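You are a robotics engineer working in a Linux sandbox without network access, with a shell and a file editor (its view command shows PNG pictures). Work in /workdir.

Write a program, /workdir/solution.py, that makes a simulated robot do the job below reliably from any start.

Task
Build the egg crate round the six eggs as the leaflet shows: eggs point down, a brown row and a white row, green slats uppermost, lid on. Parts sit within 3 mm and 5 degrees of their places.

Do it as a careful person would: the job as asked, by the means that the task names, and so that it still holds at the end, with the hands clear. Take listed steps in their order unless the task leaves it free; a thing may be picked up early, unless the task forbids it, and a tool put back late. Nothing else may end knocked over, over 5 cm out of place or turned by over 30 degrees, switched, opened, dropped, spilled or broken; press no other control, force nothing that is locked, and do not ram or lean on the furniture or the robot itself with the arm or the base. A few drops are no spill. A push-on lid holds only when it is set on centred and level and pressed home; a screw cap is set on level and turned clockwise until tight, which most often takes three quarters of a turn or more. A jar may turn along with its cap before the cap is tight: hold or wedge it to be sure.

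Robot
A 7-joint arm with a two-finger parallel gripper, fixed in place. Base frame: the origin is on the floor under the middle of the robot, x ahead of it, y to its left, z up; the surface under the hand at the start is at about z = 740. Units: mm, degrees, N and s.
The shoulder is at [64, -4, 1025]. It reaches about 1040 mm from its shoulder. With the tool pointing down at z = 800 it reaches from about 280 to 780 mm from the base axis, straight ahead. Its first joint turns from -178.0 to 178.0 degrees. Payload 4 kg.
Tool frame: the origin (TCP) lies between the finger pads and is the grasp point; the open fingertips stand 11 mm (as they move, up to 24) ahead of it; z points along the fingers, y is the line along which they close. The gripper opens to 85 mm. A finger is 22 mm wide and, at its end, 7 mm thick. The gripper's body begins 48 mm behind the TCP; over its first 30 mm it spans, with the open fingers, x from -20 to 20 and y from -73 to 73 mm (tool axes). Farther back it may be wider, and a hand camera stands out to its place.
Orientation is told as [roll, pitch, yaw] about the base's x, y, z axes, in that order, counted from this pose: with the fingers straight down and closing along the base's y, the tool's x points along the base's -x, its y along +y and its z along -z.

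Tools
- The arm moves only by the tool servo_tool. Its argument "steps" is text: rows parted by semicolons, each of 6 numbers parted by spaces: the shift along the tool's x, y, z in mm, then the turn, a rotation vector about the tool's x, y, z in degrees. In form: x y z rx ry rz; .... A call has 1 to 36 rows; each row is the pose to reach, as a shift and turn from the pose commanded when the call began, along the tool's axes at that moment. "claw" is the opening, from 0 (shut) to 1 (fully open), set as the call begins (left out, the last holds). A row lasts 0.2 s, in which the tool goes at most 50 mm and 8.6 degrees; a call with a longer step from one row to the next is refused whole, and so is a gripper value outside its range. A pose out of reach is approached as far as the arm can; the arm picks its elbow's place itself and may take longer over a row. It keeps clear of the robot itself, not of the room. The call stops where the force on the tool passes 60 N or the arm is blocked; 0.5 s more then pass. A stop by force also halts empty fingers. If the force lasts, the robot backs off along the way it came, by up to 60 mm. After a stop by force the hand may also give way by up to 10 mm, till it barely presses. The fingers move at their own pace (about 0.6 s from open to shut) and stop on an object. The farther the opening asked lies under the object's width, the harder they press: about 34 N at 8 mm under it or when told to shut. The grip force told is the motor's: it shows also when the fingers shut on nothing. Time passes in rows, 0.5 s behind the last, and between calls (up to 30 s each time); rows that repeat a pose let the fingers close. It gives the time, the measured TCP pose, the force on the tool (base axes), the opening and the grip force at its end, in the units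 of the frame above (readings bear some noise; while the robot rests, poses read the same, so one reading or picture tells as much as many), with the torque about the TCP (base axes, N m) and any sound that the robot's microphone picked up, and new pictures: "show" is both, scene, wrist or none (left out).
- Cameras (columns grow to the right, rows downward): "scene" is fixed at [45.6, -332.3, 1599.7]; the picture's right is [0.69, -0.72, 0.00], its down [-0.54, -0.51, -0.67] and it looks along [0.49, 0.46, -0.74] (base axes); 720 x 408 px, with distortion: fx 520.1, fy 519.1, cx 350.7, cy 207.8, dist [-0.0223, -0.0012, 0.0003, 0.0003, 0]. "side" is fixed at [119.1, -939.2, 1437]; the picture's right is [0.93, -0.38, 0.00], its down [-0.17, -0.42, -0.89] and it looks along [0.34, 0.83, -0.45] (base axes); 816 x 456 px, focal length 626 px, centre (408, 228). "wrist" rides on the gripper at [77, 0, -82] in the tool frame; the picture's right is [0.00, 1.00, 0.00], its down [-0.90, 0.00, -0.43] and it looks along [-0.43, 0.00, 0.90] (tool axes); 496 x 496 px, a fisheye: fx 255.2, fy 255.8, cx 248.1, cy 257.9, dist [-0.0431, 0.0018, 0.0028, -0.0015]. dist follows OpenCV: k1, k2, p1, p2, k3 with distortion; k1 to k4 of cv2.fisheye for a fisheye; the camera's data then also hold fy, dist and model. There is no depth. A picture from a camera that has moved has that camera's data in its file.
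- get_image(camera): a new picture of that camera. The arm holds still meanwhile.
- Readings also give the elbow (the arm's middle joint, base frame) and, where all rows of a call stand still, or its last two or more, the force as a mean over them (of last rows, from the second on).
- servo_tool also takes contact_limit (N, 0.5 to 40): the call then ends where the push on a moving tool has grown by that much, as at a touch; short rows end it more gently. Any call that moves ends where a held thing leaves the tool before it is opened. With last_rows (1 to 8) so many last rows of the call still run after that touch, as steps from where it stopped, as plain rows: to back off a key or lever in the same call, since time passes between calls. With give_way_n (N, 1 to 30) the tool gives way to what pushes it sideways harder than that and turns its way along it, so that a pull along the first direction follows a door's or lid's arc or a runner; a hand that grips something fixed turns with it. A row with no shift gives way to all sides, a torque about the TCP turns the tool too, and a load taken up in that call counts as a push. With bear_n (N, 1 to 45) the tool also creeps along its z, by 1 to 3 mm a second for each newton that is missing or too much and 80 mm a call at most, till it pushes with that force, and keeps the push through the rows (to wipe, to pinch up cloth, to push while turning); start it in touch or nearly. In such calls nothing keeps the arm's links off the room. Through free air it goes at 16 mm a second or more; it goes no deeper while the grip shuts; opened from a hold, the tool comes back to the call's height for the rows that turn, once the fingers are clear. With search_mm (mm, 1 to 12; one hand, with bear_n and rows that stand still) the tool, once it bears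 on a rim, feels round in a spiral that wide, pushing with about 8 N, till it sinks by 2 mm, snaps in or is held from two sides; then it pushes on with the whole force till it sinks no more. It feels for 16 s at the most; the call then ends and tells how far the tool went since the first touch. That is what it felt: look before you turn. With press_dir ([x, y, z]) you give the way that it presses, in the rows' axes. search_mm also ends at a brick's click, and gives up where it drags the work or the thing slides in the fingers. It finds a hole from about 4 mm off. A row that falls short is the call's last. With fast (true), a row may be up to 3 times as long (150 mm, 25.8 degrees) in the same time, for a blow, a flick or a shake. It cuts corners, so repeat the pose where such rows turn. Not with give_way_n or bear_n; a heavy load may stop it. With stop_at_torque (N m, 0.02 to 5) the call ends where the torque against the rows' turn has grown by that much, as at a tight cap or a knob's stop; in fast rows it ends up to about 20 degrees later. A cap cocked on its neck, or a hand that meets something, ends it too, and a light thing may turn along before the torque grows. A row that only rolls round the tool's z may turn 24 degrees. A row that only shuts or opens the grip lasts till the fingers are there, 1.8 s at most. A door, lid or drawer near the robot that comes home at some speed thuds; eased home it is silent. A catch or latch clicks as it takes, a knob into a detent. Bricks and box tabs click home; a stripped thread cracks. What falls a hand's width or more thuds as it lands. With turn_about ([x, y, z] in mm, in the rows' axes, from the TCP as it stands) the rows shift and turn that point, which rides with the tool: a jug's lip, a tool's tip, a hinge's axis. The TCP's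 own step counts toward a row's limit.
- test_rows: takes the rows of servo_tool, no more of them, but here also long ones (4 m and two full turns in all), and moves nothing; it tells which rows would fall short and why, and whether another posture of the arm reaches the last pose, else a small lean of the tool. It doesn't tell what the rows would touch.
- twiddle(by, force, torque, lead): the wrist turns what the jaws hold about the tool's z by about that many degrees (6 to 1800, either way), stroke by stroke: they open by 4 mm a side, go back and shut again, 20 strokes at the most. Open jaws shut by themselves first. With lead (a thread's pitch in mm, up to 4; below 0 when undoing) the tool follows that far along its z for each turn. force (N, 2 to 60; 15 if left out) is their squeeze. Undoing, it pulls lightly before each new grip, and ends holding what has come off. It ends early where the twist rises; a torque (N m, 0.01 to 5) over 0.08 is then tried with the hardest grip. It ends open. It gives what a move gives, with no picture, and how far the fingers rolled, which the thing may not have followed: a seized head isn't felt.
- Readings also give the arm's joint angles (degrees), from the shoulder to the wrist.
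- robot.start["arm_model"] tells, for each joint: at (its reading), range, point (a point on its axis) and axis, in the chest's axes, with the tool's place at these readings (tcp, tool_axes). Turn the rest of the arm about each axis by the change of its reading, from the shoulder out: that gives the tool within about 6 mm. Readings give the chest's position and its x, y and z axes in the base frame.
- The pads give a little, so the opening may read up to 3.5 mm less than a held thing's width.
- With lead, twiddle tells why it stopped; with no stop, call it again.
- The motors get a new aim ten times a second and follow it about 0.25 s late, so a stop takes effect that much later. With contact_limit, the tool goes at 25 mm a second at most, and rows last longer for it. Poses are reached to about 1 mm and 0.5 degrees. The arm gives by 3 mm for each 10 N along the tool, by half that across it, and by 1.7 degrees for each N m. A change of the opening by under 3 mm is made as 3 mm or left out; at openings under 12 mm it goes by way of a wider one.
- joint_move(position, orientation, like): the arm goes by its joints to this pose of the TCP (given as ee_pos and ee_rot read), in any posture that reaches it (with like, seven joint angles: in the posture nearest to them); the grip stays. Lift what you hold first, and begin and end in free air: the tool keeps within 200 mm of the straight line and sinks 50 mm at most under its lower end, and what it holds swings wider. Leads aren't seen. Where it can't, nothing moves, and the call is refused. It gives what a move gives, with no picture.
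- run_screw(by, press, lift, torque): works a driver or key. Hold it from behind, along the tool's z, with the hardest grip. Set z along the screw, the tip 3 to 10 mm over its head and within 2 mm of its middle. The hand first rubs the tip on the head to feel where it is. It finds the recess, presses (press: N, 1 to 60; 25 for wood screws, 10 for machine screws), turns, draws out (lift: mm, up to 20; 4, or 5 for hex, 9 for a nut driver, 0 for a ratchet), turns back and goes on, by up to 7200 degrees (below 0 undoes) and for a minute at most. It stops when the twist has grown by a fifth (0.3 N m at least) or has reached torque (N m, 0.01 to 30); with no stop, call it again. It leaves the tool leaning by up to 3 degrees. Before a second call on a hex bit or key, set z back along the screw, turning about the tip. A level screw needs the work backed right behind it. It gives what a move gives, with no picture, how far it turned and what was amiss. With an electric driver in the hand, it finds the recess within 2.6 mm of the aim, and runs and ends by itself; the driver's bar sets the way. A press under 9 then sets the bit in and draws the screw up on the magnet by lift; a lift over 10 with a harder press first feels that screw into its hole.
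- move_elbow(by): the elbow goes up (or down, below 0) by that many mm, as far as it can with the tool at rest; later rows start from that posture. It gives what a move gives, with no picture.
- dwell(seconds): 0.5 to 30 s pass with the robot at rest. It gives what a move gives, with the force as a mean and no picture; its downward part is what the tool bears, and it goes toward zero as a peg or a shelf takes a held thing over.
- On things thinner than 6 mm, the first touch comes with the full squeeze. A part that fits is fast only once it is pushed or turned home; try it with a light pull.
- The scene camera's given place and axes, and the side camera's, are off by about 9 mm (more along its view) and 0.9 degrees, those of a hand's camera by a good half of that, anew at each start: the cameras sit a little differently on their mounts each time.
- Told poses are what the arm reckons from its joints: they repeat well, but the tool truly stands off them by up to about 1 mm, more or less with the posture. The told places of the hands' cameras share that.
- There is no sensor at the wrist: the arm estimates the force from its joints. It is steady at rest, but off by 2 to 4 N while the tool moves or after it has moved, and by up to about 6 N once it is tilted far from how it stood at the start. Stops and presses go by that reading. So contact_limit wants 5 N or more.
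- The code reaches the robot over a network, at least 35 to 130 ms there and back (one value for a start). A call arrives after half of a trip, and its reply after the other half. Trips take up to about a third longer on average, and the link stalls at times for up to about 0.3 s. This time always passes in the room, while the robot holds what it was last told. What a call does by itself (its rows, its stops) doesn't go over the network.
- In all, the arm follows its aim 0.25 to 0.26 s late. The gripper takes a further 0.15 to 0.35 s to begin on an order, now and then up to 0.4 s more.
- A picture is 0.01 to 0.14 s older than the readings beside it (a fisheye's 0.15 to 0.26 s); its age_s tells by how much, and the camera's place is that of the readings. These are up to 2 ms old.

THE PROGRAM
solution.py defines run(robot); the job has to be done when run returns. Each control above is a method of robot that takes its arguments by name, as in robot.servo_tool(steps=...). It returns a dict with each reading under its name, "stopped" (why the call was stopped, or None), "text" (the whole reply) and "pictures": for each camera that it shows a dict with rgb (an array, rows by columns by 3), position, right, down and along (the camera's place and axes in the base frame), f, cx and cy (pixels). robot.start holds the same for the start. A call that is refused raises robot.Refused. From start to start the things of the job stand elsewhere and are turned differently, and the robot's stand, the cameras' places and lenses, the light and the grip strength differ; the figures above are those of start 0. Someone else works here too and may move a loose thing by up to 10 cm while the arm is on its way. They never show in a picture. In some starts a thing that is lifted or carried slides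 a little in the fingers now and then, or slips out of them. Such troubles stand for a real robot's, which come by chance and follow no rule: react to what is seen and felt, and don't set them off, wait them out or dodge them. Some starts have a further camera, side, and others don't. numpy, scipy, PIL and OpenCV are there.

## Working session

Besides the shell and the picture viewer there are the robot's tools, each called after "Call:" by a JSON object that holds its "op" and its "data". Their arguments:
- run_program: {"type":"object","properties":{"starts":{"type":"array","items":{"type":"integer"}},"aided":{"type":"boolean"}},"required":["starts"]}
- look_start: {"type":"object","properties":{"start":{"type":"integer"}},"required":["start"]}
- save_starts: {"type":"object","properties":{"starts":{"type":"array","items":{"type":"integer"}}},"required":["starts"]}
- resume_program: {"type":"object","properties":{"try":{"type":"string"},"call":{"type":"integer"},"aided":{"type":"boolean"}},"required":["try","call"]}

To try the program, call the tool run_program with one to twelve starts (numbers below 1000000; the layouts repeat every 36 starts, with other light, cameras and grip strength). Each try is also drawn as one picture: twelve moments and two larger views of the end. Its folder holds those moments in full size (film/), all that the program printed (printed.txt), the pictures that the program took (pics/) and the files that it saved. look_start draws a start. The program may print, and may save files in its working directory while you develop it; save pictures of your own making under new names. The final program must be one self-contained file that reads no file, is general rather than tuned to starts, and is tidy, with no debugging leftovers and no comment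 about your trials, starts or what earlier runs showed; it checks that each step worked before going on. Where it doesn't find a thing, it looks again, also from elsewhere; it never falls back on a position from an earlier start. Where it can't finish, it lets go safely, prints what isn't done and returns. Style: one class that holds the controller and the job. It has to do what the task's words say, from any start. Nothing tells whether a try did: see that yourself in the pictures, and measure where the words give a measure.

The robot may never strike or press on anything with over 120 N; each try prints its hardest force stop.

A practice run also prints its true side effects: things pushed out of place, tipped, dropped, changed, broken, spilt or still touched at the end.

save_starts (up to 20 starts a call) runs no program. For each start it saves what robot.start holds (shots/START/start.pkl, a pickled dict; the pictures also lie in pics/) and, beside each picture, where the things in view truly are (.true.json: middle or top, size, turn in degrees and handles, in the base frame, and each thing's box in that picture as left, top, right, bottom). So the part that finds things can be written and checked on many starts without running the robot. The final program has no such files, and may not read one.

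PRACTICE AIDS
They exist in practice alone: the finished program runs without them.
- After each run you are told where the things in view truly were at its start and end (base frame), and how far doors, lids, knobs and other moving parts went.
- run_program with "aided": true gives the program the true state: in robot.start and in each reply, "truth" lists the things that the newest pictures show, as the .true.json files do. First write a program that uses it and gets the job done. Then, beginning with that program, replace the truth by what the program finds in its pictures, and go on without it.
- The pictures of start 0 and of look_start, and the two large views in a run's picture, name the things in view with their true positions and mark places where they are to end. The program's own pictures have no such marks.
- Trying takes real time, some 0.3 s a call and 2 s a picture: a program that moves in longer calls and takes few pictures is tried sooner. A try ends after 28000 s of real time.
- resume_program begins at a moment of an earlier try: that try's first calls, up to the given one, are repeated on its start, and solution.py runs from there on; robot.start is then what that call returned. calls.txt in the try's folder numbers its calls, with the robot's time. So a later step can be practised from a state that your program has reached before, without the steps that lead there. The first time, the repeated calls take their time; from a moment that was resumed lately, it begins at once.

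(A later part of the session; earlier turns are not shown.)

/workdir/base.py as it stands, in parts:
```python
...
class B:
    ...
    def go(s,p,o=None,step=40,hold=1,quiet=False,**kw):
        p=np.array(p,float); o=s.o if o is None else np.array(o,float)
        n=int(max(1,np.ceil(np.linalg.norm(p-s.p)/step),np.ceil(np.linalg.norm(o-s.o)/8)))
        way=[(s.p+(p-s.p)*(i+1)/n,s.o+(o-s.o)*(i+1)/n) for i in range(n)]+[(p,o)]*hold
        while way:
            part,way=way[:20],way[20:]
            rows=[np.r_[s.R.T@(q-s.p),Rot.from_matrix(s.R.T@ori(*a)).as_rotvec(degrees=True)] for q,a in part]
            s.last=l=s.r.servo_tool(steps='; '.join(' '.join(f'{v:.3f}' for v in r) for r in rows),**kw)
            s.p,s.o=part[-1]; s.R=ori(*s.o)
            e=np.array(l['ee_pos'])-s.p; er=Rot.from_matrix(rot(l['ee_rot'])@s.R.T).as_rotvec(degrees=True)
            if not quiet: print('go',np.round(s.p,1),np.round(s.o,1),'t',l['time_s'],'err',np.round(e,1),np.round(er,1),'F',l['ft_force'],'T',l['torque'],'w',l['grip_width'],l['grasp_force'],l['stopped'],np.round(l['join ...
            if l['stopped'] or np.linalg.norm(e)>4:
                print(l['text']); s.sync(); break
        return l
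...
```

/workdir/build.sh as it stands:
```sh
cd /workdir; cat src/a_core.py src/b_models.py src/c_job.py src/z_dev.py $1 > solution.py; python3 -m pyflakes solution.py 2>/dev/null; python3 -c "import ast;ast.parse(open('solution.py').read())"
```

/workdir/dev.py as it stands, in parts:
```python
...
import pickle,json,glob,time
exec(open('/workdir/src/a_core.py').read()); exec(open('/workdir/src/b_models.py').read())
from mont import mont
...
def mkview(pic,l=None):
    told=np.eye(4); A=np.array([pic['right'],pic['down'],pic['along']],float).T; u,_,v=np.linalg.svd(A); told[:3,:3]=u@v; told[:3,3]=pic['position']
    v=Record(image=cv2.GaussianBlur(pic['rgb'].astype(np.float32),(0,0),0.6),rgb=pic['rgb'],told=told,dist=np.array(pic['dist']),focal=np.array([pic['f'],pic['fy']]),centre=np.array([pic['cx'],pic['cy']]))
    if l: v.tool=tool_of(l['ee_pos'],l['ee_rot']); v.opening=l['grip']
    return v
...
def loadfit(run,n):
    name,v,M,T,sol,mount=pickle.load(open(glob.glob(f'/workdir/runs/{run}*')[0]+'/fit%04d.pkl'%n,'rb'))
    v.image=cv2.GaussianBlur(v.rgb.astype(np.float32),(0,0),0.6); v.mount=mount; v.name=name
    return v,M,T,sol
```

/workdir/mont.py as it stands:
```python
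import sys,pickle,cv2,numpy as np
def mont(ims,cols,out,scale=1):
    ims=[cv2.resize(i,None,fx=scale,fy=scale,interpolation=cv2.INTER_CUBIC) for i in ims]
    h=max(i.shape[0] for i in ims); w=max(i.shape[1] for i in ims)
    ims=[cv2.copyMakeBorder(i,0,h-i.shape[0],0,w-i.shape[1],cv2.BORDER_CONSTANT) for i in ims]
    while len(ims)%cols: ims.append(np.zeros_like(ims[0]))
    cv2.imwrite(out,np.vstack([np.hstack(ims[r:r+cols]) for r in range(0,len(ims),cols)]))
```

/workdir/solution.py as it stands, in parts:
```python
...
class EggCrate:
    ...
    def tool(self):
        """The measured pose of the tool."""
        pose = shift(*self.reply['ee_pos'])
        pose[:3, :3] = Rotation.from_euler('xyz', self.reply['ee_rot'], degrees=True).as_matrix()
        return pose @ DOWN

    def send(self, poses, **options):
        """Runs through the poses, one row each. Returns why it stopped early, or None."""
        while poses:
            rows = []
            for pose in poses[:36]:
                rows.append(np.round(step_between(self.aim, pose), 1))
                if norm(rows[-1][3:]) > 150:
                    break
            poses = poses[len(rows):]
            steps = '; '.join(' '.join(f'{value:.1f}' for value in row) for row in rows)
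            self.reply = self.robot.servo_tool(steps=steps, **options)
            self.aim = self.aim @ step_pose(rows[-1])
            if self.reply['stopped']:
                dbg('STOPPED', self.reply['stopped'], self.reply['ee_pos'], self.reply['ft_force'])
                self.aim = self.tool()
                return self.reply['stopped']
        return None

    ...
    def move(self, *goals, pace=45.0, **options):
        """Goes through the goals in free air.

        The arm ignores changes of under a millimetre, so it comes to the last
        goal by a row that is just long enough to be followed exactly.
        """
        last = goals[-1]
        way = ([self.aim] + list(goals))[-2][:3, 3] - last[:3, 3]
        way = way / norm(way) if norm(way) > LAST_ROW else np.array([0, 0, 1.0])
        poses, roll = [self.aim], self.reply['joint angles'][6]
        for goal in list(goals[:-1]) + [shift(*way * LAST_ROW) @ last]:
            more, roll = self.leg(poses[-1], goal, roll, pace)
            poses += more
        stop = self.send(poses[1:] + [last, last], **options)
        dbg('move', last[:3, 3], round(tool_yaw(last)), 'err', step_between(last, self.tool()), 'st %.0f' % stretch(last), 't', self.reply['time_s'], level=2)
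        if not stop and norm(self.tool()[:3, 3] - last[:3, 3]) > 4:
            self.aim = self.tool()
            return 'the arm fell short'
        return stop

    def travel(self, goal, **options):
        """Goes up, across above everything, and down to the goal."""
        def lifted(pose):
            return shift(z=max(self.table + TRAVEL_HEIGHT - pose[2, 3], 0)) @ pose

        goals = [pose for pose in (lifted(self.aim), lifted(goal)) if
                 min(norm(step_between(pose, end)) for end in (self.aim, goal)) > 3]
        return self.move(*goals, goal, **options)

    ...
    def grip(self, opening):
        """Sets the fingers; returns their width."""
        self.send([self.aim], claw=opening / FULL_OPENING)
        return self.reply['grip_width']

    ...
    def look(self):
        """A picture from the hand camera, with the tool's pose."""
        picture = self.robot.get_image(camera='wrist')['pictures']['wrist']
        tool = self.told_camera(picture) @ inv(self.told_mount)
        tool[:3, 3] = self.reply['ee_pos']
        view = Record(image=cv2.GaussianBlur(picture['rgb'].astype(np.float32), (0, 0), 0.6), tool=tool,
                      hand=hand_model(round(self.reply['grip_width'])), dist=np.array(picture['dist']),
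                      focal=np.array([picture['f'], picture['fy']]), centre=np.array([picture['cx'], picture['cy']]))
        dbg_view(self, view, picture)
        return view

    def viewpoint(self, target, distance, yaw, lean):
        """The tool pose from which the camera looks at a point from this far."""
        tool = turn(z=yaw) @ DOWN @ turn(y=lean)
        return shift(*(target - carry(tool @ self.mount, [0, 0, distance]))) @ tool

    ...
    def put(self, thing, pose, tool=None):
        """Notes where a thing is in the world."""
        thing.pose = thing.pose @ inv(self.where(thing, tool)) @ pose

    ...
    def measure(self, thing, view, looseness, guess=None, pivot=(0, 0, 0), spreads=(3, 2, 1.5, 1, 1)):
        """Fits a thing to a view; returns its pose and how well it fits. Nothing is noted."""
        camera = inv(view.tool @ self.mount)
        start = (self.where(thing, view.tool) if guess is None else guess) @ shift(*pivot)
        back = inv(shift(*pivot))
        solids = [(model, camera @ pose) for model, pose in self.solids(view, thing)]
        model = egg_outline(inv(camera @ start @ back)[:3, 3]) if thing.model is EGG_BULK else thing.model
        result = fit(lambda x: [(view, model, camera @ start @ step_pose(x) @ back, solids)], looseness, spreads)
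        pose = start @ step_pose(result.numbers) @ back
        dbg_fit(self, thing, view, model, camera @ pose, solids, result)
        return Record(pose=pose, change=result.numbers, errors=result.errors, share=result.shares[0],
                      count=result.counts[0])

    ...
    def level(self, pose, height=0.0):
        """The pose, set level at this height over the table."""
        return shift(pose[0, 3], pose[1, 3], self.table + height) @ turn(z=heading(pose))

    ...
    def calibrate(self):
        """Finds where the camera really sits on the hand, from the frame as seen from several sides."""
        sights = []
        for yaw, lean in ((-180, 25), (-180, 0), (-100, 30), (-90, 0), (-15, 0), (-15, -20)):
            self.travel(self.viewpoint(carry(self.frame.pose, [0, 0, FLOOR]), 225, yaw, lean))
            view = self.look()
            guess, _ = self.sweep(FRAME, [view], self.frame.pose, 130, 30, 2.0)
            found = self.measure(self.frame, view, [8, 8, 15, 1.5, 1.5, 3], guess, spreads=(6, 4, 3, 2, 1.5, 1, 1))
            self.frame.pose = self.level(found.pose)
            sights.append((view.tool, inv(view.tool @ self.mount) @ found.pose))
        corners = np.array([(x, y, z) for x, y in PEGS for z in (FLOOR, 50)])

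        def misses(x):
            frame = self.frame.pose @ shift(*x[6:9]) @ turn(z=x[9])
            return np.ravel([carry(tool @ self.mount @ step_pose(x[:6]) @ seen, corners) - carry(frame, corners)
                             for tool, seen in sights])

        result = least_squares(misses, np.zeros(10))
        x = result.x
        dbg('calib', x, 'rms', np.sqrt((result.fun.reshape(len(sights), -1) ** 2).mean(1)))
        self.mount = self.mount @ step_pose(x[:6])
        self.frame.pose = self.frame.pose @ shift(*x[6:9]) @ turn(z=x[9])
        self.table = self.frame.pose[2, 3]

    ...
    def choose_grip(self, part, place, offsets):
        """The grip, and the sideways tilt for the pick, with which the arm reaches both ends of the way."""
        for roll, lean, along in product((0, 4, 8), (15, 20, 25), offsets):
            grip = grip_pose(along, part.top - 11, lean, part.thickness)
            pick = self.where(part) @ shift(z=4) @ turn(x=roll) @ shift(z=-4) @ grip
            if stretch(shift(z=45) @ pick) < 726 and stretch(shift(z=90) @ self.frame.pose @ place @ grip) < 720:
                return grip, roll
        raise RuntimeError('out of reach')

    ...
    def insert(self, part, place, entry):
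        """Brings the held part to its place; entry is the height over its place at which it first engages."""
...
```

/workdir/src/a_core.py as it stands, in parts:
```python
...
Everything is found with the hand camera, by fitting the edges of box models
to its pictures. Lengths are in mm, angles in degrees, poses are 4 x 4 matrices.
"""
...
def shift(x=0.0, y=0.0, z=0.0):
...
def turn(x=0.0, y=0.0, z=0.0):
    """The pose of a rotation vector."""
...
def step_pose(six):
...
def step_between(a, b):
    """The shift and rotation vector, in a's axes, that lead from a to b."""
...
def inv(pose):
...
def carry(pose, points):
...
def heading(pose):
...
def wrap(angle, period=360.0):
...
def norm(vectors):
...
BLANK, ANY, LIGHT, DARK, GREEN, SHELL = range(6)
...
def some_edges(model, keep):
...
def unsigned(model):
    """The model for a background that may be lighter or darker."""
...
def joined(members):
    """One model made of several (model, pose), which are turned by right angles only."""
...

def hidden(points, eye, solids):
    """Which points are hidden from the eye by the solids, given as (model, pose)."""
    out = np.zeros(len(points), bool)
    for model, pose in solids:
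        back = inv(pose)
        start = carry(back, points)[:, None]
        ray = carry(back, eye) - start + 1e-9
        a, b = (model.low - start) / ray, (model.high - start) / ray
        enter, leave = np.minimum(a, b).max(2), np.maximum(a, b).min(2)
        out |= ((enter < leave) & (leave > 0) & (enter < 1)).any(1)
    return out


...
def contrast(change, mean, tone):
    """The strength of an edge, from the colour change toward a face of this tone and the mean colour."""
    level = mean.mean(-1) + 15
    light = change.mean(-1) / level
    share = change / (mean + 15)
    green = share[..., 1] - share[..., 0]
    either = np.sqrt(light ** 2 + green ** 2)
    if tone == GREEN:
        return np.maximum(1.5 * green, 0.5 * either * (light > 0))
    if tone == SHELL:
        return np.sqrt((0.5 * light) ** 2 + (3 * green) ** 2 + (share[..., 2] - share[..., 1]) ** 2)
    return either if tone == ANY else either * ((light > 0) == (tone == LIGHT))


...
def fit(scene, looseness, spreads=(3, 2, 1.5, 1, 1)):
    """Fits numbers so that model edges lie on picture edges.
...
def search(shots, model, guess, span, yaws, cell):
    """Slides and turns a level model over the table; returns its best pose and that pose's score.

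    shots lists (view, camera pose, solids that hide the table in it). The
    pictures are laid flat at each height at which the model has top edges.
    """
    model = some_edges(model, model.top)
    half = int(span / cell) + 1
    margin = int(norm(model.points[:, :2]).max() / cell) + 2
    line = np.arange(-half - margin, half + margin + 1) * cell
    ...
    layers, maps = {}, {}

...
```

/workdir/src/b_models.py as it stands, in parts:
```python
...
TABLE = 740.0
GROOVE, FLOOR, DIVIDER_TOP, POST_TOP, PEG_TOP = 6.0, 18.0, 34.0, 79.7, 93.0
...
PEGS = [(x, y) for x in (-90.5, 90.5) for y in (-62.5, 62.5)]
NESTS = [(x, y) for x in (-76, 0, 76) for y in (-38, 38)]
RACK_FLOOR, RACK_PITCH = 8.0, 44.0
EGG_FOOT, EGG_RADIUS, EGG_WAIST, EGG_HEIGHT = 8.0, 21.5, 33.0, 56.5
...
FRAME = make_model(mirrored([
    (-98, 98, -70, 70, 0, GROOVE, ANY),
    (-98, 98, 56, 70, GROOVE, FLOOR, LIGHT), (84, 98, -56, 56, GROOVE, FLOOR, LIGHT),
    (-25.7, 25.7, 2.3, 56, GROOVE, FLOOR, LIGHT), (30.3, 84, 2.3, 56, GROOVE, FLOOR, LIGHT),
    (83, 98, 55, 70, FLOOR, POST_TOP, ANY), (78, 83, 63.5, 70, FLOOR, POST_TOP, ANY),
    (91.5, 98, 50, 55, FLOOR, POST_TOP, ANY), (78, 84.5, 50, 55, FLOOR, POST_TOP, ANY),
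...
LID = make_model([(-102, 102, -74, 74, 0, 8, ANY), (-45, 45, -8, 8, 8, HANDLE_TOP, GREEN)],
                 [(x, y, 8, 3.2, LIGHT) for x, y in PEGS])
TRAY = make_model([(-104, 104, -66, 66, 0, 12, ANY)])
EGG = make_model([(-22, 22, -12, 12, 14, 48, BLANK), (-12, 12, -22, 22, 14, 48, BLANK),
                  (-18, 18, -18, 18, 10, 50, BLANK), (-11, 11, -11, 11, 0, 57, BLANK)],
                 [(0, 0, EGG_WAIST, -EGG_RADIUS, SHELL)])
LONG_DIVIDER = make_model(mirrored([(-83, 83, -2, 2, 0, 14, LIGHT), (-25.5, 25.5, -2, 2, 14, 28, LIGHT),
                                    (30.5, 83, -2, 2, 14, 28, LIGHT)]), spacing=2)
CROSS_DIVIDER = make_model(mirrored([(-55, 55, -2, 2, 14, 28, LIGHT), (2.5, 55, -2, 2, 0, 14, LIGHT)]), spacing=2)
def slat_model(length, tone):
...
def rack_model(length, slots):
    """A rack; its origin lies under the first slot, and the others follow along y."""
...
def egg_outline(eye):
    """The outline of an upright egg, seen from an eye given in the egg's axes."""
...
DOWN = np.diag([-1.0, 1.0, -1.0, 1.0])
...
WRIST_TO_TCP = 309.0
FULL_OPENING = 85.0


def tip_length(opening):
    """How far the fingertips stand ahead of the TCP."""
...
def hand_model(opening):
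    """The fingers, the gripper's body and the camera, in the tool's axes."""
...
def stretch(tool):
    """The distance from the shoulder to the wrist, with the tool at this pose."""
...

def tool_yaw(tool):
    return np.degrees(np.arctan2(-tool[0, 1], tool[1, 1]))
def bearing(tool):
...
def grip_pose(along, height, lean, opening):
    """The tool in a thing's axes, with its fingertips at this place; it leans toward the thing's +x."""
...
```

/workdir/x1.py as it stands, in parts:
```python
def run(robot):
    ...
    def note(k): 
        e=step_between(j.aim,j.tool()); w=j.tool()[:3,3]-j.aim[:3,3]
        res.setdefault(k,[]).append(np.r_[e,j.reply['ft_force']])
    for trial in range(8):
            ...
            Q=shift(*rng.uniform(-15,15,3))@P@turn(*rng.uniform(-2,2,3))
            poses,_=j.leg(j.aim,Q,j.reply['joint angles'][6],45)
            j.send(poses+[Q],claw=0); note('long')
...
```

View /workdir/v/m.png

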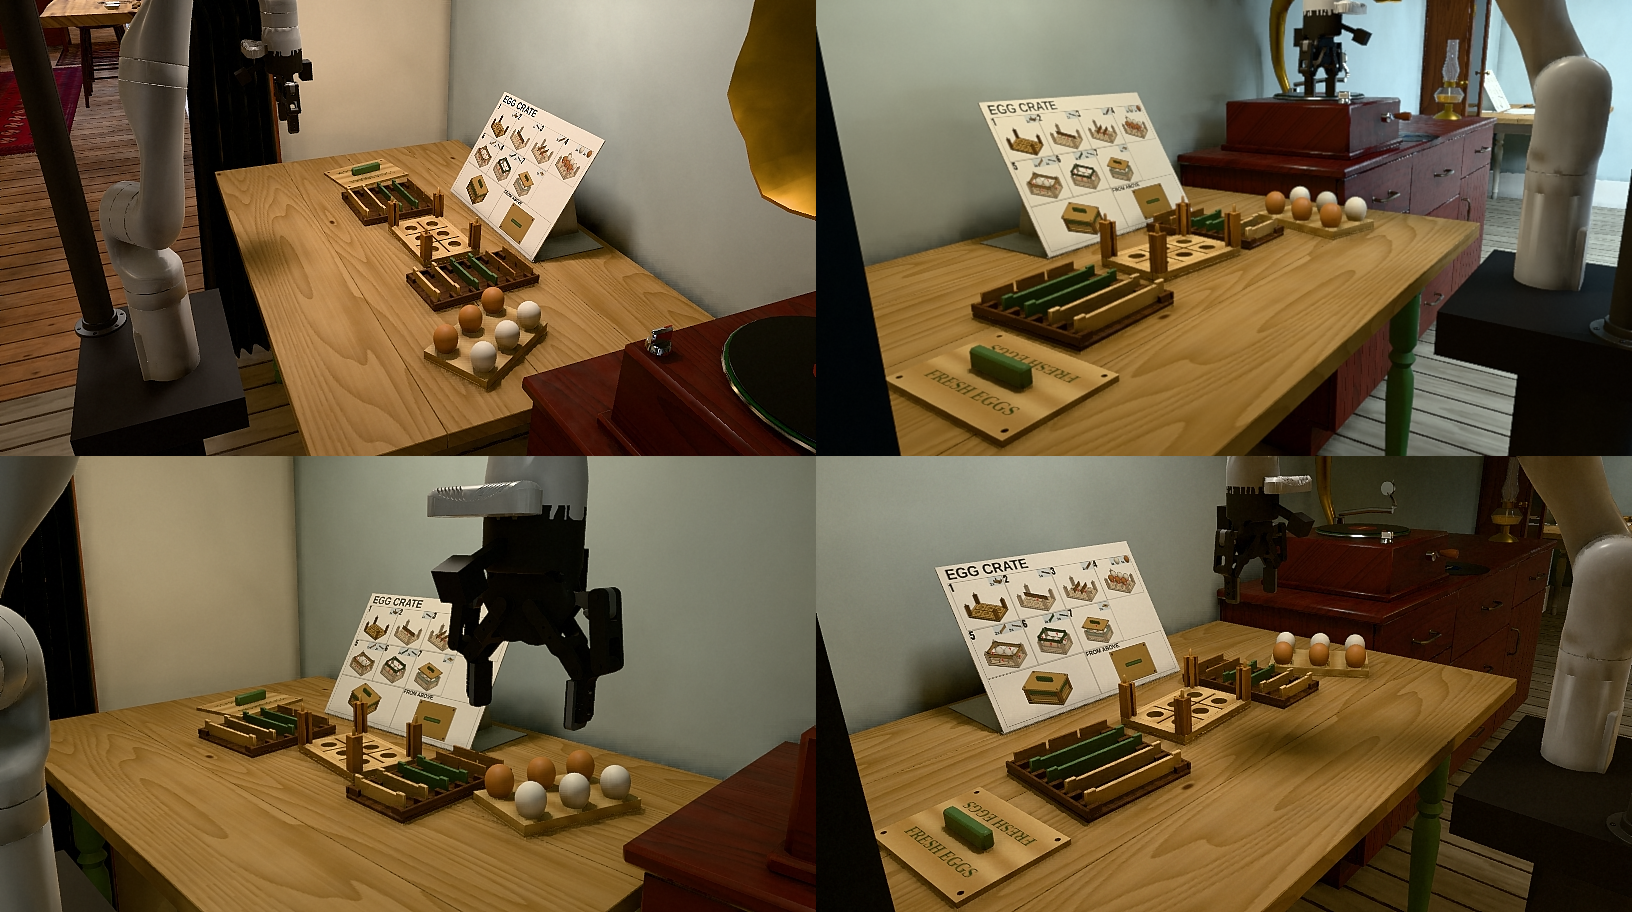

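```bash
cd /workdir && python3 - <<'EOF'
s=open('src/a_core.py').read()
s=s.replace("        return np.maximum(1.5 * green, 0.5 * either * (light > 0))","        return np.maximum(1.5 * green, 0.3 * either * (light > 0))")
s=s.replace('''    model = some_edges(model, model.top)
    half =''','''    top = np.flatnonzero(model.top)
    model = some_edges(model, top[::max(1, len(top) // 300)])
    half =''')
open('src/a_core.py','w').write(s)
s=open('src/b_models.py').read()
s=s.replace('''FULL_OPENING = 85.0
''','''FULL_OPENING = 85.0
REACH = 724.0  # from the shoulder to the wrist, with the elbow still a little bent
TRAVEL_HEIGHT = 150.0
''')
s=s.replace('''def tool_yaw(tool):''','''def within_reach(tool):
    """The pose, drawn toward the robot as far as is needed to reach it."""
    return shift(*turn(z=bearing(tool))[:3, 0] * min(REACH - stretch(tool), 0)) @ tool


def tool_yaw(tool):''')
s=s.rstrip()+'\n\n\n'
open('src/b_models.py','w').write(s)
EOF
cat > src/c_job.py <<'EOF'
# How far each of x, y, z, roll, pitch and yaw may be expected to be off in a fit.
STANDING, IN_HAND = (4, 4, 0.5, 0.1, 0.1, 2), (1, 0.5, 0.3, 0.2, 0.2, 0.3)
WIDE, NARROW = (6, 4, 3, 2, 1.5, 1, 1), (3, 2, 1.5, 1, 1)


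class EggCrate:
    """The controller and the job. A step that has not worked raises RuntimeError."""

    def __init__(self, robot):
        self.robot = robot
        self.reply = robot.start
        self.aim = self.tool()
        self.told_mount = inv(self.aim) @ self.told_camera(robot.start['pictures']['wrist'])
        self.mount = self.told_mount
        self.table = TABLE
        self.views = []
        self.things = []
        self.held = None
        self.frame = self.add('frame', FRAME, yaw=-90, swing=90)
        self.lid = self.add('lid', LID, yaw=0, swing=90)
        self.tray = self.add('egg tray', TRAY, yaw=0, swing=90)
        self.eggs = [self.add('egg', EGG, self.tray, shift(x, y, EGG_FOOT)) for x, y in NESTS]
        self.long_rack, self.long_parts = self.add_rack('long', 165, 'long divider', [LONG_DIVIDER])
        self.short_rack, self.short_parts = self.add_rack('short', 109, 'cross divider', [CROSS_DIVIDER] * 2)

    # ------------------------------------------------------------ what is where

    def add(self, name, model, parent=None, pose=None, **facts):
        """A thing; its pose counts from the hand if it is held, else from its parent or from the world."""
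        self.things.append(Record(name=name, model=model, parent=parent, pose=pose, **facts))
        return self.things[-1]

    def add_rack(self, size, length, divider, dividers):
        kinds = [(f'{size} {colour} slat', slat_model(length, tone), 6, 26)
                 for colour, tone in (('plain', LIGHT), ('green', GREEN)) for _ in range(2)]
        kinds += [(divider, model, 4, 28) for model in dividers]
        rack = self.add(f'{size} rack', rack_model(length, len(kinds)), yaw=-90, swing=60)
        return rack, [self.add(name, model, rack, shift(0, RACK_PITCH * slot, RACK_FLOOR), thickness=thickness,
                               top=top, half=model.high[:, 0].max())
                      for slot, (name, model, thickness, top) in enumerate(kinds)]

    def where(self, thing, tool=None):
        """A thing's pose in the world, or None if it has not been found."""
        if thing is self.held:
            return (self.tool() if tool is None else tool) @ thing.pose
        if thing.parent is None or thing.parent.pose is None:
            return None if thing.parent else thing.pose
        return self.where(thing.parent) @ thing.pose

    def put(self, thing, pose, tool=None):
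        """Notes where a thing is in the world."""
        thing.pose = thing.pose @ inv(self.where(thing, tool)) @ pose

    def members(self, thing):
        """The thing and, for a rack or the tray, all that still stands in it."""
        return [thing] + [t for t in self.things if t.parent is thing and thing is not self.frame]

    def shape(self, thing):
        return joined([(t.model, np.eye(4) if t is thing else t.pose) for t in self.members(thing)])

    def solids(self, view, thing):
        """All that may hide a thing in a view."""
        own = [id(t) for t in self.members(thing)]
        others = [(t.model, self.where(t, view.tool)) for t in self.things if id(t) not in own]
        return [(view.hand, view.tool)] + [solid for solid in others if solid[1] is not None]

    def level(self, pose, height=0.0):
        """The pose, set level at this height over the table."""
        return shift(pose[0, 3], pose[1, 3], self.table + height) @ turn(z=heading(pose))

    # ------------------------------------------------------------ moving

    def tool(self):
        """The measured pose of the tool."""
        pose = shift(*self.reply['ee_pos'])
        pose[:3, :3] = Rotation.from_euler('xyz', self.reply['ee_rot'], degrees=True).as_matrix()
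        return pose @ DOWN

    def send(self, poses, **options):
        """Runs through the poses, one row each. Returns whether it stopped at a touch."""
        while poses:
            rows = []
            for pose in poses[:36]:
                rows.append(np.round(step_between(self.aim, pose), 1))
                if norm(rows[-1][3:]) > 150:
                    break
            poses = poses[len(rows):]
            steps = '; '.join(' '.join(f'{value:.1f}' for value in row) for row in rows)
            self.reply = self.robot.servo_tool(steps=steps, **options)
            self.aim = self.aim @ step_pose(rows[-1])
            dbg_call(self)
            if self.reply['stopped']:
                self.aim = self.tool()
                if 'as much as was asked' in self.reply['stopped']:
                    return True
                raise RuntimeError(f'the arm {self.reply["stopped"]}')
        return False

    def move(self, *goals, pace=45.0, **options):
        """Goes through the goals in free air, along straight lines, easing in and out."""
        poses, roll = [self.aim], self.reply['joint angles'][6]
        for goal in goals:
            start = poses[-1]
            swing = wrap(tool_yaw(goal) - tool_yaw(start))
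            roll += swing - (bearing(goal) - bearing(start))
            swing, roll = swing + wrap(roll) - roll, wrap(roll)
            facing = shift(*-start[:3, 3]) @ start
            tilt = step_between(turn(z=swing) @ facing, goal)[3:]
            way = goal[:3, 3] - start[:3, 3]
            count = int(np.ceil(np.pi / 2 * max(norm(way) / pace, np.hypot(swing, norm(tilt)) / 7.5, 0.1)))
            poses += [shift(*start[:3, 3] + s * way) @ turn(z=s * swing) @ facing @ turn(*s * tilt)
                      for s in (1 - np.cos(np.pi * np.arange(1, count + 1) / count)) / 2]
        self.send(poses[1:] + poses[-1:], **options)
        miss = step_between(self.aim, self.tool())
        dbg('move', self.aim[:3, 3], round(tool_yaw(self.aim)), 'err', miss, 'st %.0f' % stretch(self.aim), 't', self.reply['time_s'])
        self.aim = self.aim @ step_pose(miss * (0.15 if norm(miss) < 1.6 else 1))
        if norm(miss) > 4:
            raise RuntimeError('the arm fell short')

    def travel(self, goal, **options):
        """Goes up, across above everything, and down to the goal."""
        if norm(step_between(self.aim, goal)) < 20:
            return self.move(goal, **options)
        lifted = [within_reach(shift(z=self.table + TRAVEL_HEIGHT - pose[2, 3]) @ pose)
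                  for pose in (self.aim, goal) if pose[2, 3] < self.table + TRAVEL_HEIGHT - 3]
        self.move(*lifted, goal, **options)

    def creep(self, goal, row=2.5, **options):
        """Goes straight to the goal in short rows. Returns whether it stopped at a touch."""
        step = step_between(self.aim, goal)
        count = int(np.ceil(max(norm(step[:3]) / row, norm(step[3:]) / 3, 1)))
        return self.send([self.aim @ step_pose(step * i / count) for i in range(1, count + 1)] + [goal], **options)

    def grip(self, opening):
        """Sets the fingers; returns their width."""
        self.send([self.aim], claw=opening / FULL_OPENING)
        return self.reply['grip_width']

    def seize(self, thing, width, opening=0):
        """Shuts the fingers on a thing of this width."""
        found = self.grip(opening)
        dbg('gripped', found, self.reply['grasp_force'], step_between(self.aim, self.tool()))
        if not width - 3.5 < found < width + 1.5 or self.reply['grasp_force'] < 5:
            self.grip(width + 10)
            raise RuntimeError(f'the fingers missed the {thing.name}')
        thing.pose, thing.parent, self.held = inv(self.tool()) @ self.where(thing), None, thing

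    def release(self, opening, parent=None):
        thing, pose = self.held, self.where(self.held)
        thing.pose, thing.parent, self.held = inv(parent.pose) @ pose if parent else pose, parent, None
        self.grip(opening)

    # ------------------------------------------------------------ seeing

    @staticmethod
    def told_camera(picture):
        pose = shift(*picture['position'])
        axes = np.array([picture['right'], picture['down'], picture['along']], float).T
        pose[:3, :3] = Rotation.from_matrix(axes).as_matrix()
        return pose

    def look(self):
        """A picture from the hand camera, with the tool's pose."""
        reply = self.robot.get_image(camera='wrist')
        picture = reply['pictures']['wrist']
        tool = self.told_camera(picture) @ inv(self.told_mount)
        tool[:3, 3] = self.reply['ee_pos']
        view = Record(image=cv2.GaussianBlur(picture['rgb'].astype(np.float32), (0, 0), 0.6), tool=tool,
                      hand=hand_model(round(self.reply['grip_width'])), dist=np.array(picture['dist']),
                      focal=np.array([picture['f'], picture['fy']]), centre=np.array([picture['cx'], picture['cy']]))
        dbg_view(self, view, reply)
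        return view

    def viewpoint(self, target, distance, yaw, lean):
        """The tool pose from which the camera looks at a point from this far."""
        tool = turn(z=yaw) @ DOWN @ turn(y=lean)
        return shift(*(target - carry(tool @ self.mount, [0, 0, distance]))) @ tool

    def watch(self, thing, distance):
        """Takes a picture of a thing from above, leaning toward the robot as far as reach demands."""
        middle = carry(self.where(thing), self.shape(thing).points).mean(0)
        yaw = bearing(shift(*middle))
        target = middle - 0.15 * distance * turn(z=yaw)[:3, 0]
        poses = [self.viewpoint(target, distance, yaw - 180, lean) for lean in range(20, 60, 5)]
        self.travel(within_reach(next((pose for pose in poses if stretch(pose) < REACH - 20), poses[-1])))
        return self.look()

    def measure(self, thing, view, looseness, guess=None, spreads=NARROW):
        """Fits a thing to a view; returns its pose and how well it fits. Nothing is noted."""
        camera = inv(view.tool @ self.mount)
        start = self.where(thing, view.tool) if guess is None else guess
        pivot = shift(*inv(thing.pose)[:3, 3]) if thing is self.held else np.eye(4)
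        solids = [(model, camera @ pose) for model, pose in self.solids(view, thing)]
        if thing.model is EGG:
            model = egg_outline(inv(camera @ start)[:3, 3])
        elif thing in (self.frame, self.long_rack, self.short_rack, self.tray):
            model = self.shape(thing)
            model = some_edges(model, model.tone != SHELL)
        else:
            model = unsigned(thing.model)

        def moved(numbers):
            return start @ pivot @ step_pose(numbers) @ inv(pivot)

        result = fit(lambda x: [(view, model, camera @ moved(x), solids)], looseness, spreads)
        dbg_fit(self, thing, view, model, camera @ moved(result.numbers), solids, result)
        return Record(pose=moved(result.numbers), change=result.numbers, share=result.shares[0], count=result.counts[0])

    def sweep(self, thing, views, guess, span, swing, cell):
        """Searches the table round a guess for a thing, leaving out where the others stand."""
        taken = [(bulk(self.shape(t)), t.pose) for t in (self.frame, self.long_rack, self.short_rack, self.tray)
                 if t is not thing and t.pose is not None]
        shots = [(v, v.tool @ self.mount, [(v.hand, v.tool)] + taken) for v in views]
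        model = self.shape(thing)
        step = np.degrees(1.5 * cell / norm(model.points[:, :2]).max())
        count = int(swing / step)
        pose, score = search(shots, model, self.level(guess), span, step * np.arange(-count, count + 1), cell)
        dbg('sweep', thing.name, pose[:3, 3], heading(pose), score)
        return pose

    def refit(self, thing, view, looseness=STANDING, spreads=NARROW):
        """Finds a thing that stands on the table in a view. Returns how far off it was, or None."""
        found = self.measure(thing, view, looseness, spreads=spreads)
        if found.share < 0.55:
            other = self.measure(thing, view, looseness, self.sweep(thing, [view], thing.pose, 130, 35, 2.0), WIDE)
            found = max(found, other, key=lambda f: f.share * (f.count > 40))
        if found.share < 0.4 or found.count < 40:
            return None
        off = norm(carry(found.pose, thing.model.points) - carry(thing.pose, thing.model.points)).max()
        thing.pose = self.level(found.pose, found.pose[2, 3] - self.table)
        return off

    def overview(self, x):
        ys = sorted((560, 230, -100), key=lambda y: abs(y - self.aim[1, 3] - 300 * np.sign(self.aim[1, 3] - 230)))
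        self.views = []
        for y in ys:
            self.travel(within_reach(shift(x, y, self.table + 257) @ turn(z=-180) @ DOWN @ turn(y=20)))
            self.views.append(self.look())

    def find(self, thing, looseness=STANDING):
        """Searches the whole table for a thing and makes sure of it from close by."""
        for x in (None, 560, 400):
            if x:
                self.overview(x)
            thing.pose = self.sweep(thing, self.views, shift(620, 280) @ turn(z=thing.yaw), 560, thing.swing, 4.0)
            if self.refit(thing, self.watch(thing, 270), looseness, WIDE) is not None:
                return
        thing.pose = None
        raise RuntimeError(f'the {thing.name} is not to be seen')

    def hover(self, thing, pose, **options):
        """Goes to pose(), which depends on where a thing is, and follows the thing if it has been moved.

        Returns the picture from there.
        """
        for _ in range(5):
            self.travel(pose(), **options)
            view = self.look()
            off = self.refit(thing, view)
            if off is not None and off < 5:
                return view
            if off is None and self.refit(thing, self.watch(thing, 300)) is None:
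                self.find(thing)
        raise RuntimeError(f'the {thing.name} cannot be made out')

    def calibrate(self):
        """Finds where the camera really sits on the hand, from the frame as seen from several sides."""
        stands = [(-180, 25), (-180, 0), (-100, 30), (-90, 0), (-15, 0), (-15, -20)]
        corners = np.array([(x, y, z) for x, y in PEGS for z in (FLOOR, 50)])
        for _ in range(3):
            sights = []
            for yaw, lean in stands:
                self.travel(within_reach(self.viewpoint(carry(self.frame.pose, [0, 0, FLOOR]), 230, yaw, lean)))
                view = self.look()
                guess = self.sweep(self.frame, [view], self.frame.pose, 130, 35, 2.0)
                found = self.measure(self.frame, view, (8, 8, 15, 1.5, 1.5, 3), guess, WIDE)
                if found.share > 0.55:
                    self.frame.pose = self.level(found.pose)
                    sights.append((view.tool, inv(view.tool @ self.mount) @ found.pose))
            stands.reverse()
            if len(sights) < 5:
                self.find(self.frame)
                continue

            def misses(x):
                frame = self.frame.pose @ shift(*x[6:9]) @ turn(z=x[9])
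                return np.ravel([carry(tool @ self.mount @ step_pose(x[:6]) @ seen, corners) - carry(frame, corners)
                                 for tool, seen in sights])

            result = least_squares(misses, np.zeros(10))
            dbg('calib', result.x, 'rms', np.sqrt((result.fun.reshape(len(sights), -1) ** 2).mean(1)))
            if result.fun.std() < 0.45:
                self.mount = self.mount @ step_pose(result.x[:6])
                self.frame.pose = self.frame.pose @ shift(*result.x[6:9]) @ turn(z=result.x[9])
                self.table = self.frame.pose[2, 3]
                return
        raise RuntimeError('the pictures of the frame do not agree')

    def survey(self):
        self.grip(0)
        self.overview(476)
        self.find(self.frame, (8, 8, 15, 1.5, 1.5, 3))
        self.calibrate()
        self.find(self.short_rack)
        self.find(self.long_rack)

    # ------------------------------------------------------------ setting things in

    def tool_at(self, place, height):
        """The tool pose that holds the held thing this high over its place in the frame."""
        return self.frame.pose @ shift(z=height) @ place @ inv(self.held.pose)

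    def height_over(self, place):
        return self.aim_free_height() - (self.frame.pose @ place)[2, 3]

    def aim_free_height(self):
        return self.where(self.held)[2, 3]

    def wiggle(self, centre, radius):
        """Slides the held thing round a spiral and back to its middle, so that it finds its way in."""
        angles = np.radians(36 * np.arange(1, 26))
        radii = radius * np.minimum(0.4 + angles / (3 * np.pi), 1)
        self.send([shift(r * np.cos(a), r * np.sin(a)) @ centre for r, a in zip(radii, angles)] + [centre] * 2)

    def work_in(self, place, start, end, radii):
        """Lowers the held thing in short steps, wiggling it wherever it bears on a rim."""
        height, radii = start, list(radii)
        while True:
            goal = max(height - 4, end)
            self.creep(self.tool_at(place, goal))
            height = self.height_over(place)
            dbg('work', round(goal, 1), 'at', step_between(self.frame.pose @ shift(z=goal) @ place, self.where(self.held)), 'F', self.reply['ft_force'], self.reply['torque'])
            if height - goal > 1.2:
                if not radii:
                    return False
                self.wiggle(self.tool_at(place, height - 2), radii.pop(0))
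                height = self.height_over(place)
                dbg('wiggled', height)
            elif goal == end:
                return True

    # ------------------------------------------------------------ dividers and slats

    def choose_grip(self, part, place, along):
        """The grip, and the sideways tilt for the pick, with which the arm reaches both ends of the way."""
        for roll, lean in product((0, 4, 8), (15, 20, 25)):
            grip = grip_pose(along, part.top - 11, lean, part.thickness)
            pick = self.where(part) @ shift(z=4) @ turn(x=roll) @ shift(z=-4) @ grip
            if stretch(shift(z=45) @ pick) < 726 and stretch(shift(z=90) @ self.frame.pose @ place @ grip) < 720:
                return grip, roll
        raise RuntimeError('out of reach')

    def take(self, part, grip, roll):
        tilt = shift(z=4) @ turn(x=roll) @ shift(z=-4)
        view = self.hover(part.parent, lambda: self.where(part) @ tilt @ shift(z=40) @ grip, claw=18 / FULL_OPENING)
        found = self.measure(part, view, (0.5, 0.7, 0.1, 0.1, 0.1, 0.4))
        self.put(part, found.pose @ tilt)
        seat = self.where(part)
        self.move(seat @ shift(z=15) @ grip)
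        self.creep(seat @ grip, contact_limit=10)
        self.seize(part, part.thickness)
        self.centre_in_hand(part)
        self.move(seat @ shift(z=14) @ grip, shift(z=45) @ seat @ grip, pace=15)

    def centre_in_hand(self, thing):
        """The shut fingers have drawn the thing into their middle plane."""
        thing.pose[1, 3] = 0
        lean = np.degrees(np.arctan2(thing.pose[2, 0], -thing.pose[0, 0]))
        thing.pose[:3, :3] = inv(DOWN @ turn(y=-lean))[:3, :3]
EOF
cat >> src/b_models.py <<'EOF'
EOF
python3 - <<'EOF'
s=open('/workdir/src/a_core.py').read()
s=s.replace('''def hidden(points, eye, solids):''','''def bulk(model):
    """The box round a model."""
    return Record(low=model.low.min(0, keepdims=True), high=model.high.max(0, keepdims=True))


def hidden(points, eye, solids):''')
open('/workdir/src/a_core.py','w').write(s)
EOF
cat > src/z_dev.py <<'EOF'


import pickle as _pk, os as _os
np.set_printoptions(suppress=True, linewidth=200, precision=2)
_log = open('dbg.txt', 'w'); _n = [0, 0, 0]
def dbg(*a, level=1):
    print(*[round(float(x), 2) if isinstance(x, (float, np.floating)) else x for x in a], file=_log, flush=True)
def dbg_call(job):
    _n[2] += 1
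    r = job.reply
    if r['stopped']: dbg('STOPPED', r['stopped'], r['ee_pos'], r['ft_force'], r['grip_width'], 't', r['time_s'])
    for l in r['text'].split('\n'):
        if 'sound' in l or 'hear' in l or 'microphone' in l: dbg('SOUND', l, 't', r['time_s'])
def dbg_view(job, view, reply):
    _n[0] += 1; view.n = _n[0]; view.rgb = reply['pictures']['wrist']['rgb']
    tr = reply.get('truth')
    if tr and job.held is not None:
        m = job.held.model; c = carry(job.where(job.held, view.tool), [0, 0, m.high[:, 2].max() / 2])
        t = min(tr, key=lambda t: norm(np.array(t.get('centre', [0, 0, 0])) - c))
        dbg('  TRUTH', t['name'], 'off', (np.array(t['centre']) - c) @ job.where(job.held, view.tool)[:3, :3], 'tilt', t.get('tilt'), 'w', job.reply['grip_width'])
def dbg_fit(job, thing, view, model, pose, solids, r):
    _n[1] += 1
    dbg('  fit', _n[1], 'view', view.n, thing.name, r.numbers, 'share %.2f/%d' % (r.shares[0], r.counts[0]))
    v = Record(**{k: x for k, x in vars(view).items() if k not in ('image', 'rgb')})
    if not _os.path.exists('view%04d.png' % view.n): cv2.imwrite('view%04d.png' % view.n, view.rgb[..., ::-1])
    _pk.dump((thing.name, v, model, pose, [(Record(low=m.low, high=m.high), p) for m, p in solids], job.mount), open('fit%04d.pkl' % _n[1], 'wb'))
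EOF
python3 - <<'EOF'
s=open('/workdir/dev.py').read()
s=s.replace("    v.image=cv2.GaussianBlur(v.rgb.astype(np.float32),(0,0),0.6); v.mount=mount","    if not hasattr(v,'rgb'): v.rgb=cv2.imread(glob.glob(f'/workdir/runs/{run}*')[0]+'/view%04d.png'%v.n)[...,::-1]\n    v.image=cv2.GaussianBlur(v.rgb.astype(np.float32),(0,0),0.6); v.mount=mount")
open('/workdir/dev.py','w').write(s)
EOF
python3 - <<'EOF'
import sys; sys.path.insert(0,'/workdir')
from dev import *
g=grip_pose(28,15,15,6); p=inv(g); print(p)
lean=np.degrees(np.arctan2(p[2,0],-p[0,0])); print(lean); print(inv(DOWN@turn(y=-lean))[:3,:3])
EOF
du -sh /workdir/runs; df -h /workdir | tail -1
```

```text
[[-0.97  0.    0.26 23.16]
 [ 0.    1.    0.    0.  ]
 [-0.26  0.   -0.97 45.69]
 [ 0.    0.    0.    1.  ]]
-14.999999999999998
[[-0.97  0.    0.26]
 [ 0.    1.    0.  ]
 [-0.26  0.   -0.97]]
286M	/workdir/runs
/dev/vda        252G  1.8G   80G   3% /
```

```bash
cd /workdir && python3 - <<'EOF'
s=open('src/c_job.py').read()
s=s.replace("elif thing in (self.frame, self.long_rack, self.short_rack, self.tray):","elif thing.signed:")
s=s.replace("def add(self, name, model, parent=None, pose=None, **facts):","def add(self, name, model, parent=None, pose=None, signed=False, **facts):")
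s=s.replace("parent=parent, pose=pose, **facts))","parent=parent, pose=pose, signed=signed, **facts))")
s=s.replace("FRAME, yaw=-90","FRAME, signed=True, yaw=-90").replace("TRAY, yaw=0","TRAY, signed=True, yaw=0").replace("len(kinds)), yaw=-90","len(kinds)), signed=True, yaw=-90")
s=s.replace('''        taken = [(bulk(self.shape(t)), t.pose) for t in (self.frame, self.long_rack, self.short_rack, self.tray)
                 if t is not thing and t.pose is not None]''','''        taken = [(bulk(self.shape(t)), t.pose) for t in self.things
                 if t.signed and t is not thing and t.pose is not None]''')
s=s.replace('''        return self.aim_free_height() - (self.frame.pose @ place)[2, 3]

    def aim_free_height(self):
        return self.where(self.held)[2, 3]
''','''        return (self.where(self.held) - self.frame.pose @ place)[2, 3]
''')
s+='''
    def sight(self, place, height):
        """Holds the thing over its place and measures both in one picture."""
        view = self.hover(self.frame, lambda: self.tool_at(place, height))
        self.put(self.held, self.measure(self.held, view, IN_HAND).pose, view.tool)
'''
open('src/c_job.py','w').write(s)
EOF
cat > x2.py <<'EOF'

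def run(robot):
    j=EggCrate(robot); j.survey()
    rng=np.random.default_rng(1)
    across=turn(z=-90)
    def trials(part,place,entry,along,cases):
        dbg('=====',part.name)
        grip,roll=j.choose_grip(part,place,along); j.take(part,grip,roll)
        v=j.look(); j.put(part,j.measure(part,v,IN_HAND).pose,v.tool)
        j.sight(place,100-place[2,3])
        for dx,dy,dw,pitch in cases+[(0,0,0,0)]*4:
            lift=part.half*np.sin(np.radians(abs(pitch)))
            j.move(j.tool_at(place,entry+6)); j.sight(place,entry+6)
            p=place@shift(dx,dy,0)@turn(z=dw)@turn(y=pitch)
            j.move(j.tool_at(p,entry+lift+1.5))
            e=step_between(j.frame.pose@place,j.where(part)); n=_n[2]
            ok=j.work_in(p,entry+lift+1.5,entry-6,(1.0,1.6,2.4))
            dbg('TRIAL',part.name,(dx,dy,dw,pitch),'x %.2f y %.2f ends %.2f %.2f'%(e[0],e[1],e[1]+part.half*np.radians(e[5]),e[1]-part.half*np.radians(e[5])),ok,'calls',_n[2]-n)
            if ok and (dx,dy,dw,pitch)==(0,0,0,0): break
            j.creep(shift(z=entry+5-j.height_over(place))@j.aim)
        t=j.creep(j.tool_at(place,-2),contact_limit=12)
        dbg('down',t,step_between(j.frame.pose@place,j.where(part)),j.reply['ft_force'])
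        j.release(12,j.frame); j.move(shift(z=45)@j.aim,pace=15); part.pose=place
        v=j.look(); j.refit(j.frame,v); j.measure(part,v,(1,0.5,0.3,0.3,0.3,0.3))
    trials(j.long_parts[4],shift(z=GROOVE),12,0,[(0,dy,dw,p) for p in (0,2) for dy,dw in ((0,0.01),(0.5,0),(-0.5,0.3),(1,-0.3),(-1.3,0.2),(0.3,0.6))]+[(1.8,0,0,0)])
    trials(j.short_parts[4],shift(-28,0,GROOVE)@across,14,24,[(dx,dy,dw,p) for p in (0,2.5) for dx,dy,dw in ((0,0,0.01),(0.8,0,0),(0,0.6,0.3),(-1,-1,-0.3),(1.6,0.5,0.2))])
    trials(j.long_parts[0],shift(0,60,FLOOR),POST_TOP-FLOOR,28,[(dx,dy,dw,0) for dx,dy,dw in ((0.7,0,0),(-1,0,0),(0,0.7,0.3),(0,-1.1,0),(-1,-1,-0.3),(1.6,0.5,0.2))])
    trials(j.short_parts[0],shift(-88,0,FLOOR)@across,POST_TOP-FLOOR,0,[(dx,dy,dw,0) for dx,dy,dw in ((1,0,0),(0,1,0.3),(-1,-1,-0.3),(1.8,0.5,0.2))])
EOF
sh build.sh x2.py
```

```text
(no output)
```

Call:
{"op": "run_program", "data": {"starts": [4], "aided": true}}

```text
start 4: the program ran to its end; ended at 621 s after 395 calls; force stops 0; side effects: none; picture: runs/010_start4/film.png
truly, at the start (base frame, mm): egg crate frame middle [639.0, 242.0, 786.0], turned -90.0 degrees; long slat middle [486.0, 478.0, 763.0], turned -94.0 degrees; short slat middle [562.0, 24.0, 763.0], turned -88.0 degrees; long slat middle [530.0, 475.0, 763.0], turned -94.0 degrees; short slat middle [606.0, 25.0, 763.0], turned -88.0 degrees; long slat middle [573.0, 471.0, 763.0], turned -94.0 degrees; short slat middle [650.0, 26.0, 763.0], turned -88.0 degrees; long slat middle [617.0, 468.0, 763.0], turned -94.0 degrees; short slat middle [694.0, 27.0, 763.0], turned -88.0 degrees; long divider middle [661.0, 465.0, 762.0], turned -94.0 degrees; cross divider middle [738.0, 29.0, 762.0], turned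 -88.0 degrees; cross divider middle [782.0, 30.0, 762.0], turned -88.0 degrees; brown egg middle [508.0, -141.0, 776.0], turned -74.0 degrees; brown egg middle [581.0, -120.0, 776.0], turned -74.0 degrees; brown egg middle [654.0, -99.0, 776.0], turned -74.0 degrees; white egg middle [529.0, -214.0, 776.0], turned -74.0 degrees
truly, at the end (base frame, mm): egg crate frame middle [638.0, 238.0, 786.0], turned -88.0 degrees; long slat middle [698.0, 240.0, 773.0], turned -88.0 degrees; short slat middle [635.0, 327.0, 773.0], turned -178.0 degrees; long slat middle [530.0, 475.0, 763.0], turned -94.0 degrees; short slat middle [606.0, 25.0, 763.0], turned -88.0 degrees; long slat middle [574.0, 471.0, 763.0], turned -94.0 degrees; short slat middle [650.0, 26.0, 763.0], turned -88.0 degrees; long slat middle [618.0, 468.0, 763.0], turned -94.0 degrees; short slat middle [694.0, 27.0, 763.0], turned -88.0 degrees; long divider middle [638.0, 238.0, 760.0], turned -88.0 degrees; cross divider middle [637.0, 266.0, 760.0], turned -178.0 degrees; cross divider middle [782.0, 30.0, 762.0], turned -88.0 degrees; brown egg middle [508.0, -141.0, 776.0], turned -74.0 degrees; brown egg middle [581.0, -120.0, 776.0], turned -74.0 degrees; brown egg middle [654.0, -99.0, 776.0], turned -74.0 degrees; white egg middle [529.0, -214.0, 776.0], turned -74.0 degrees
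```

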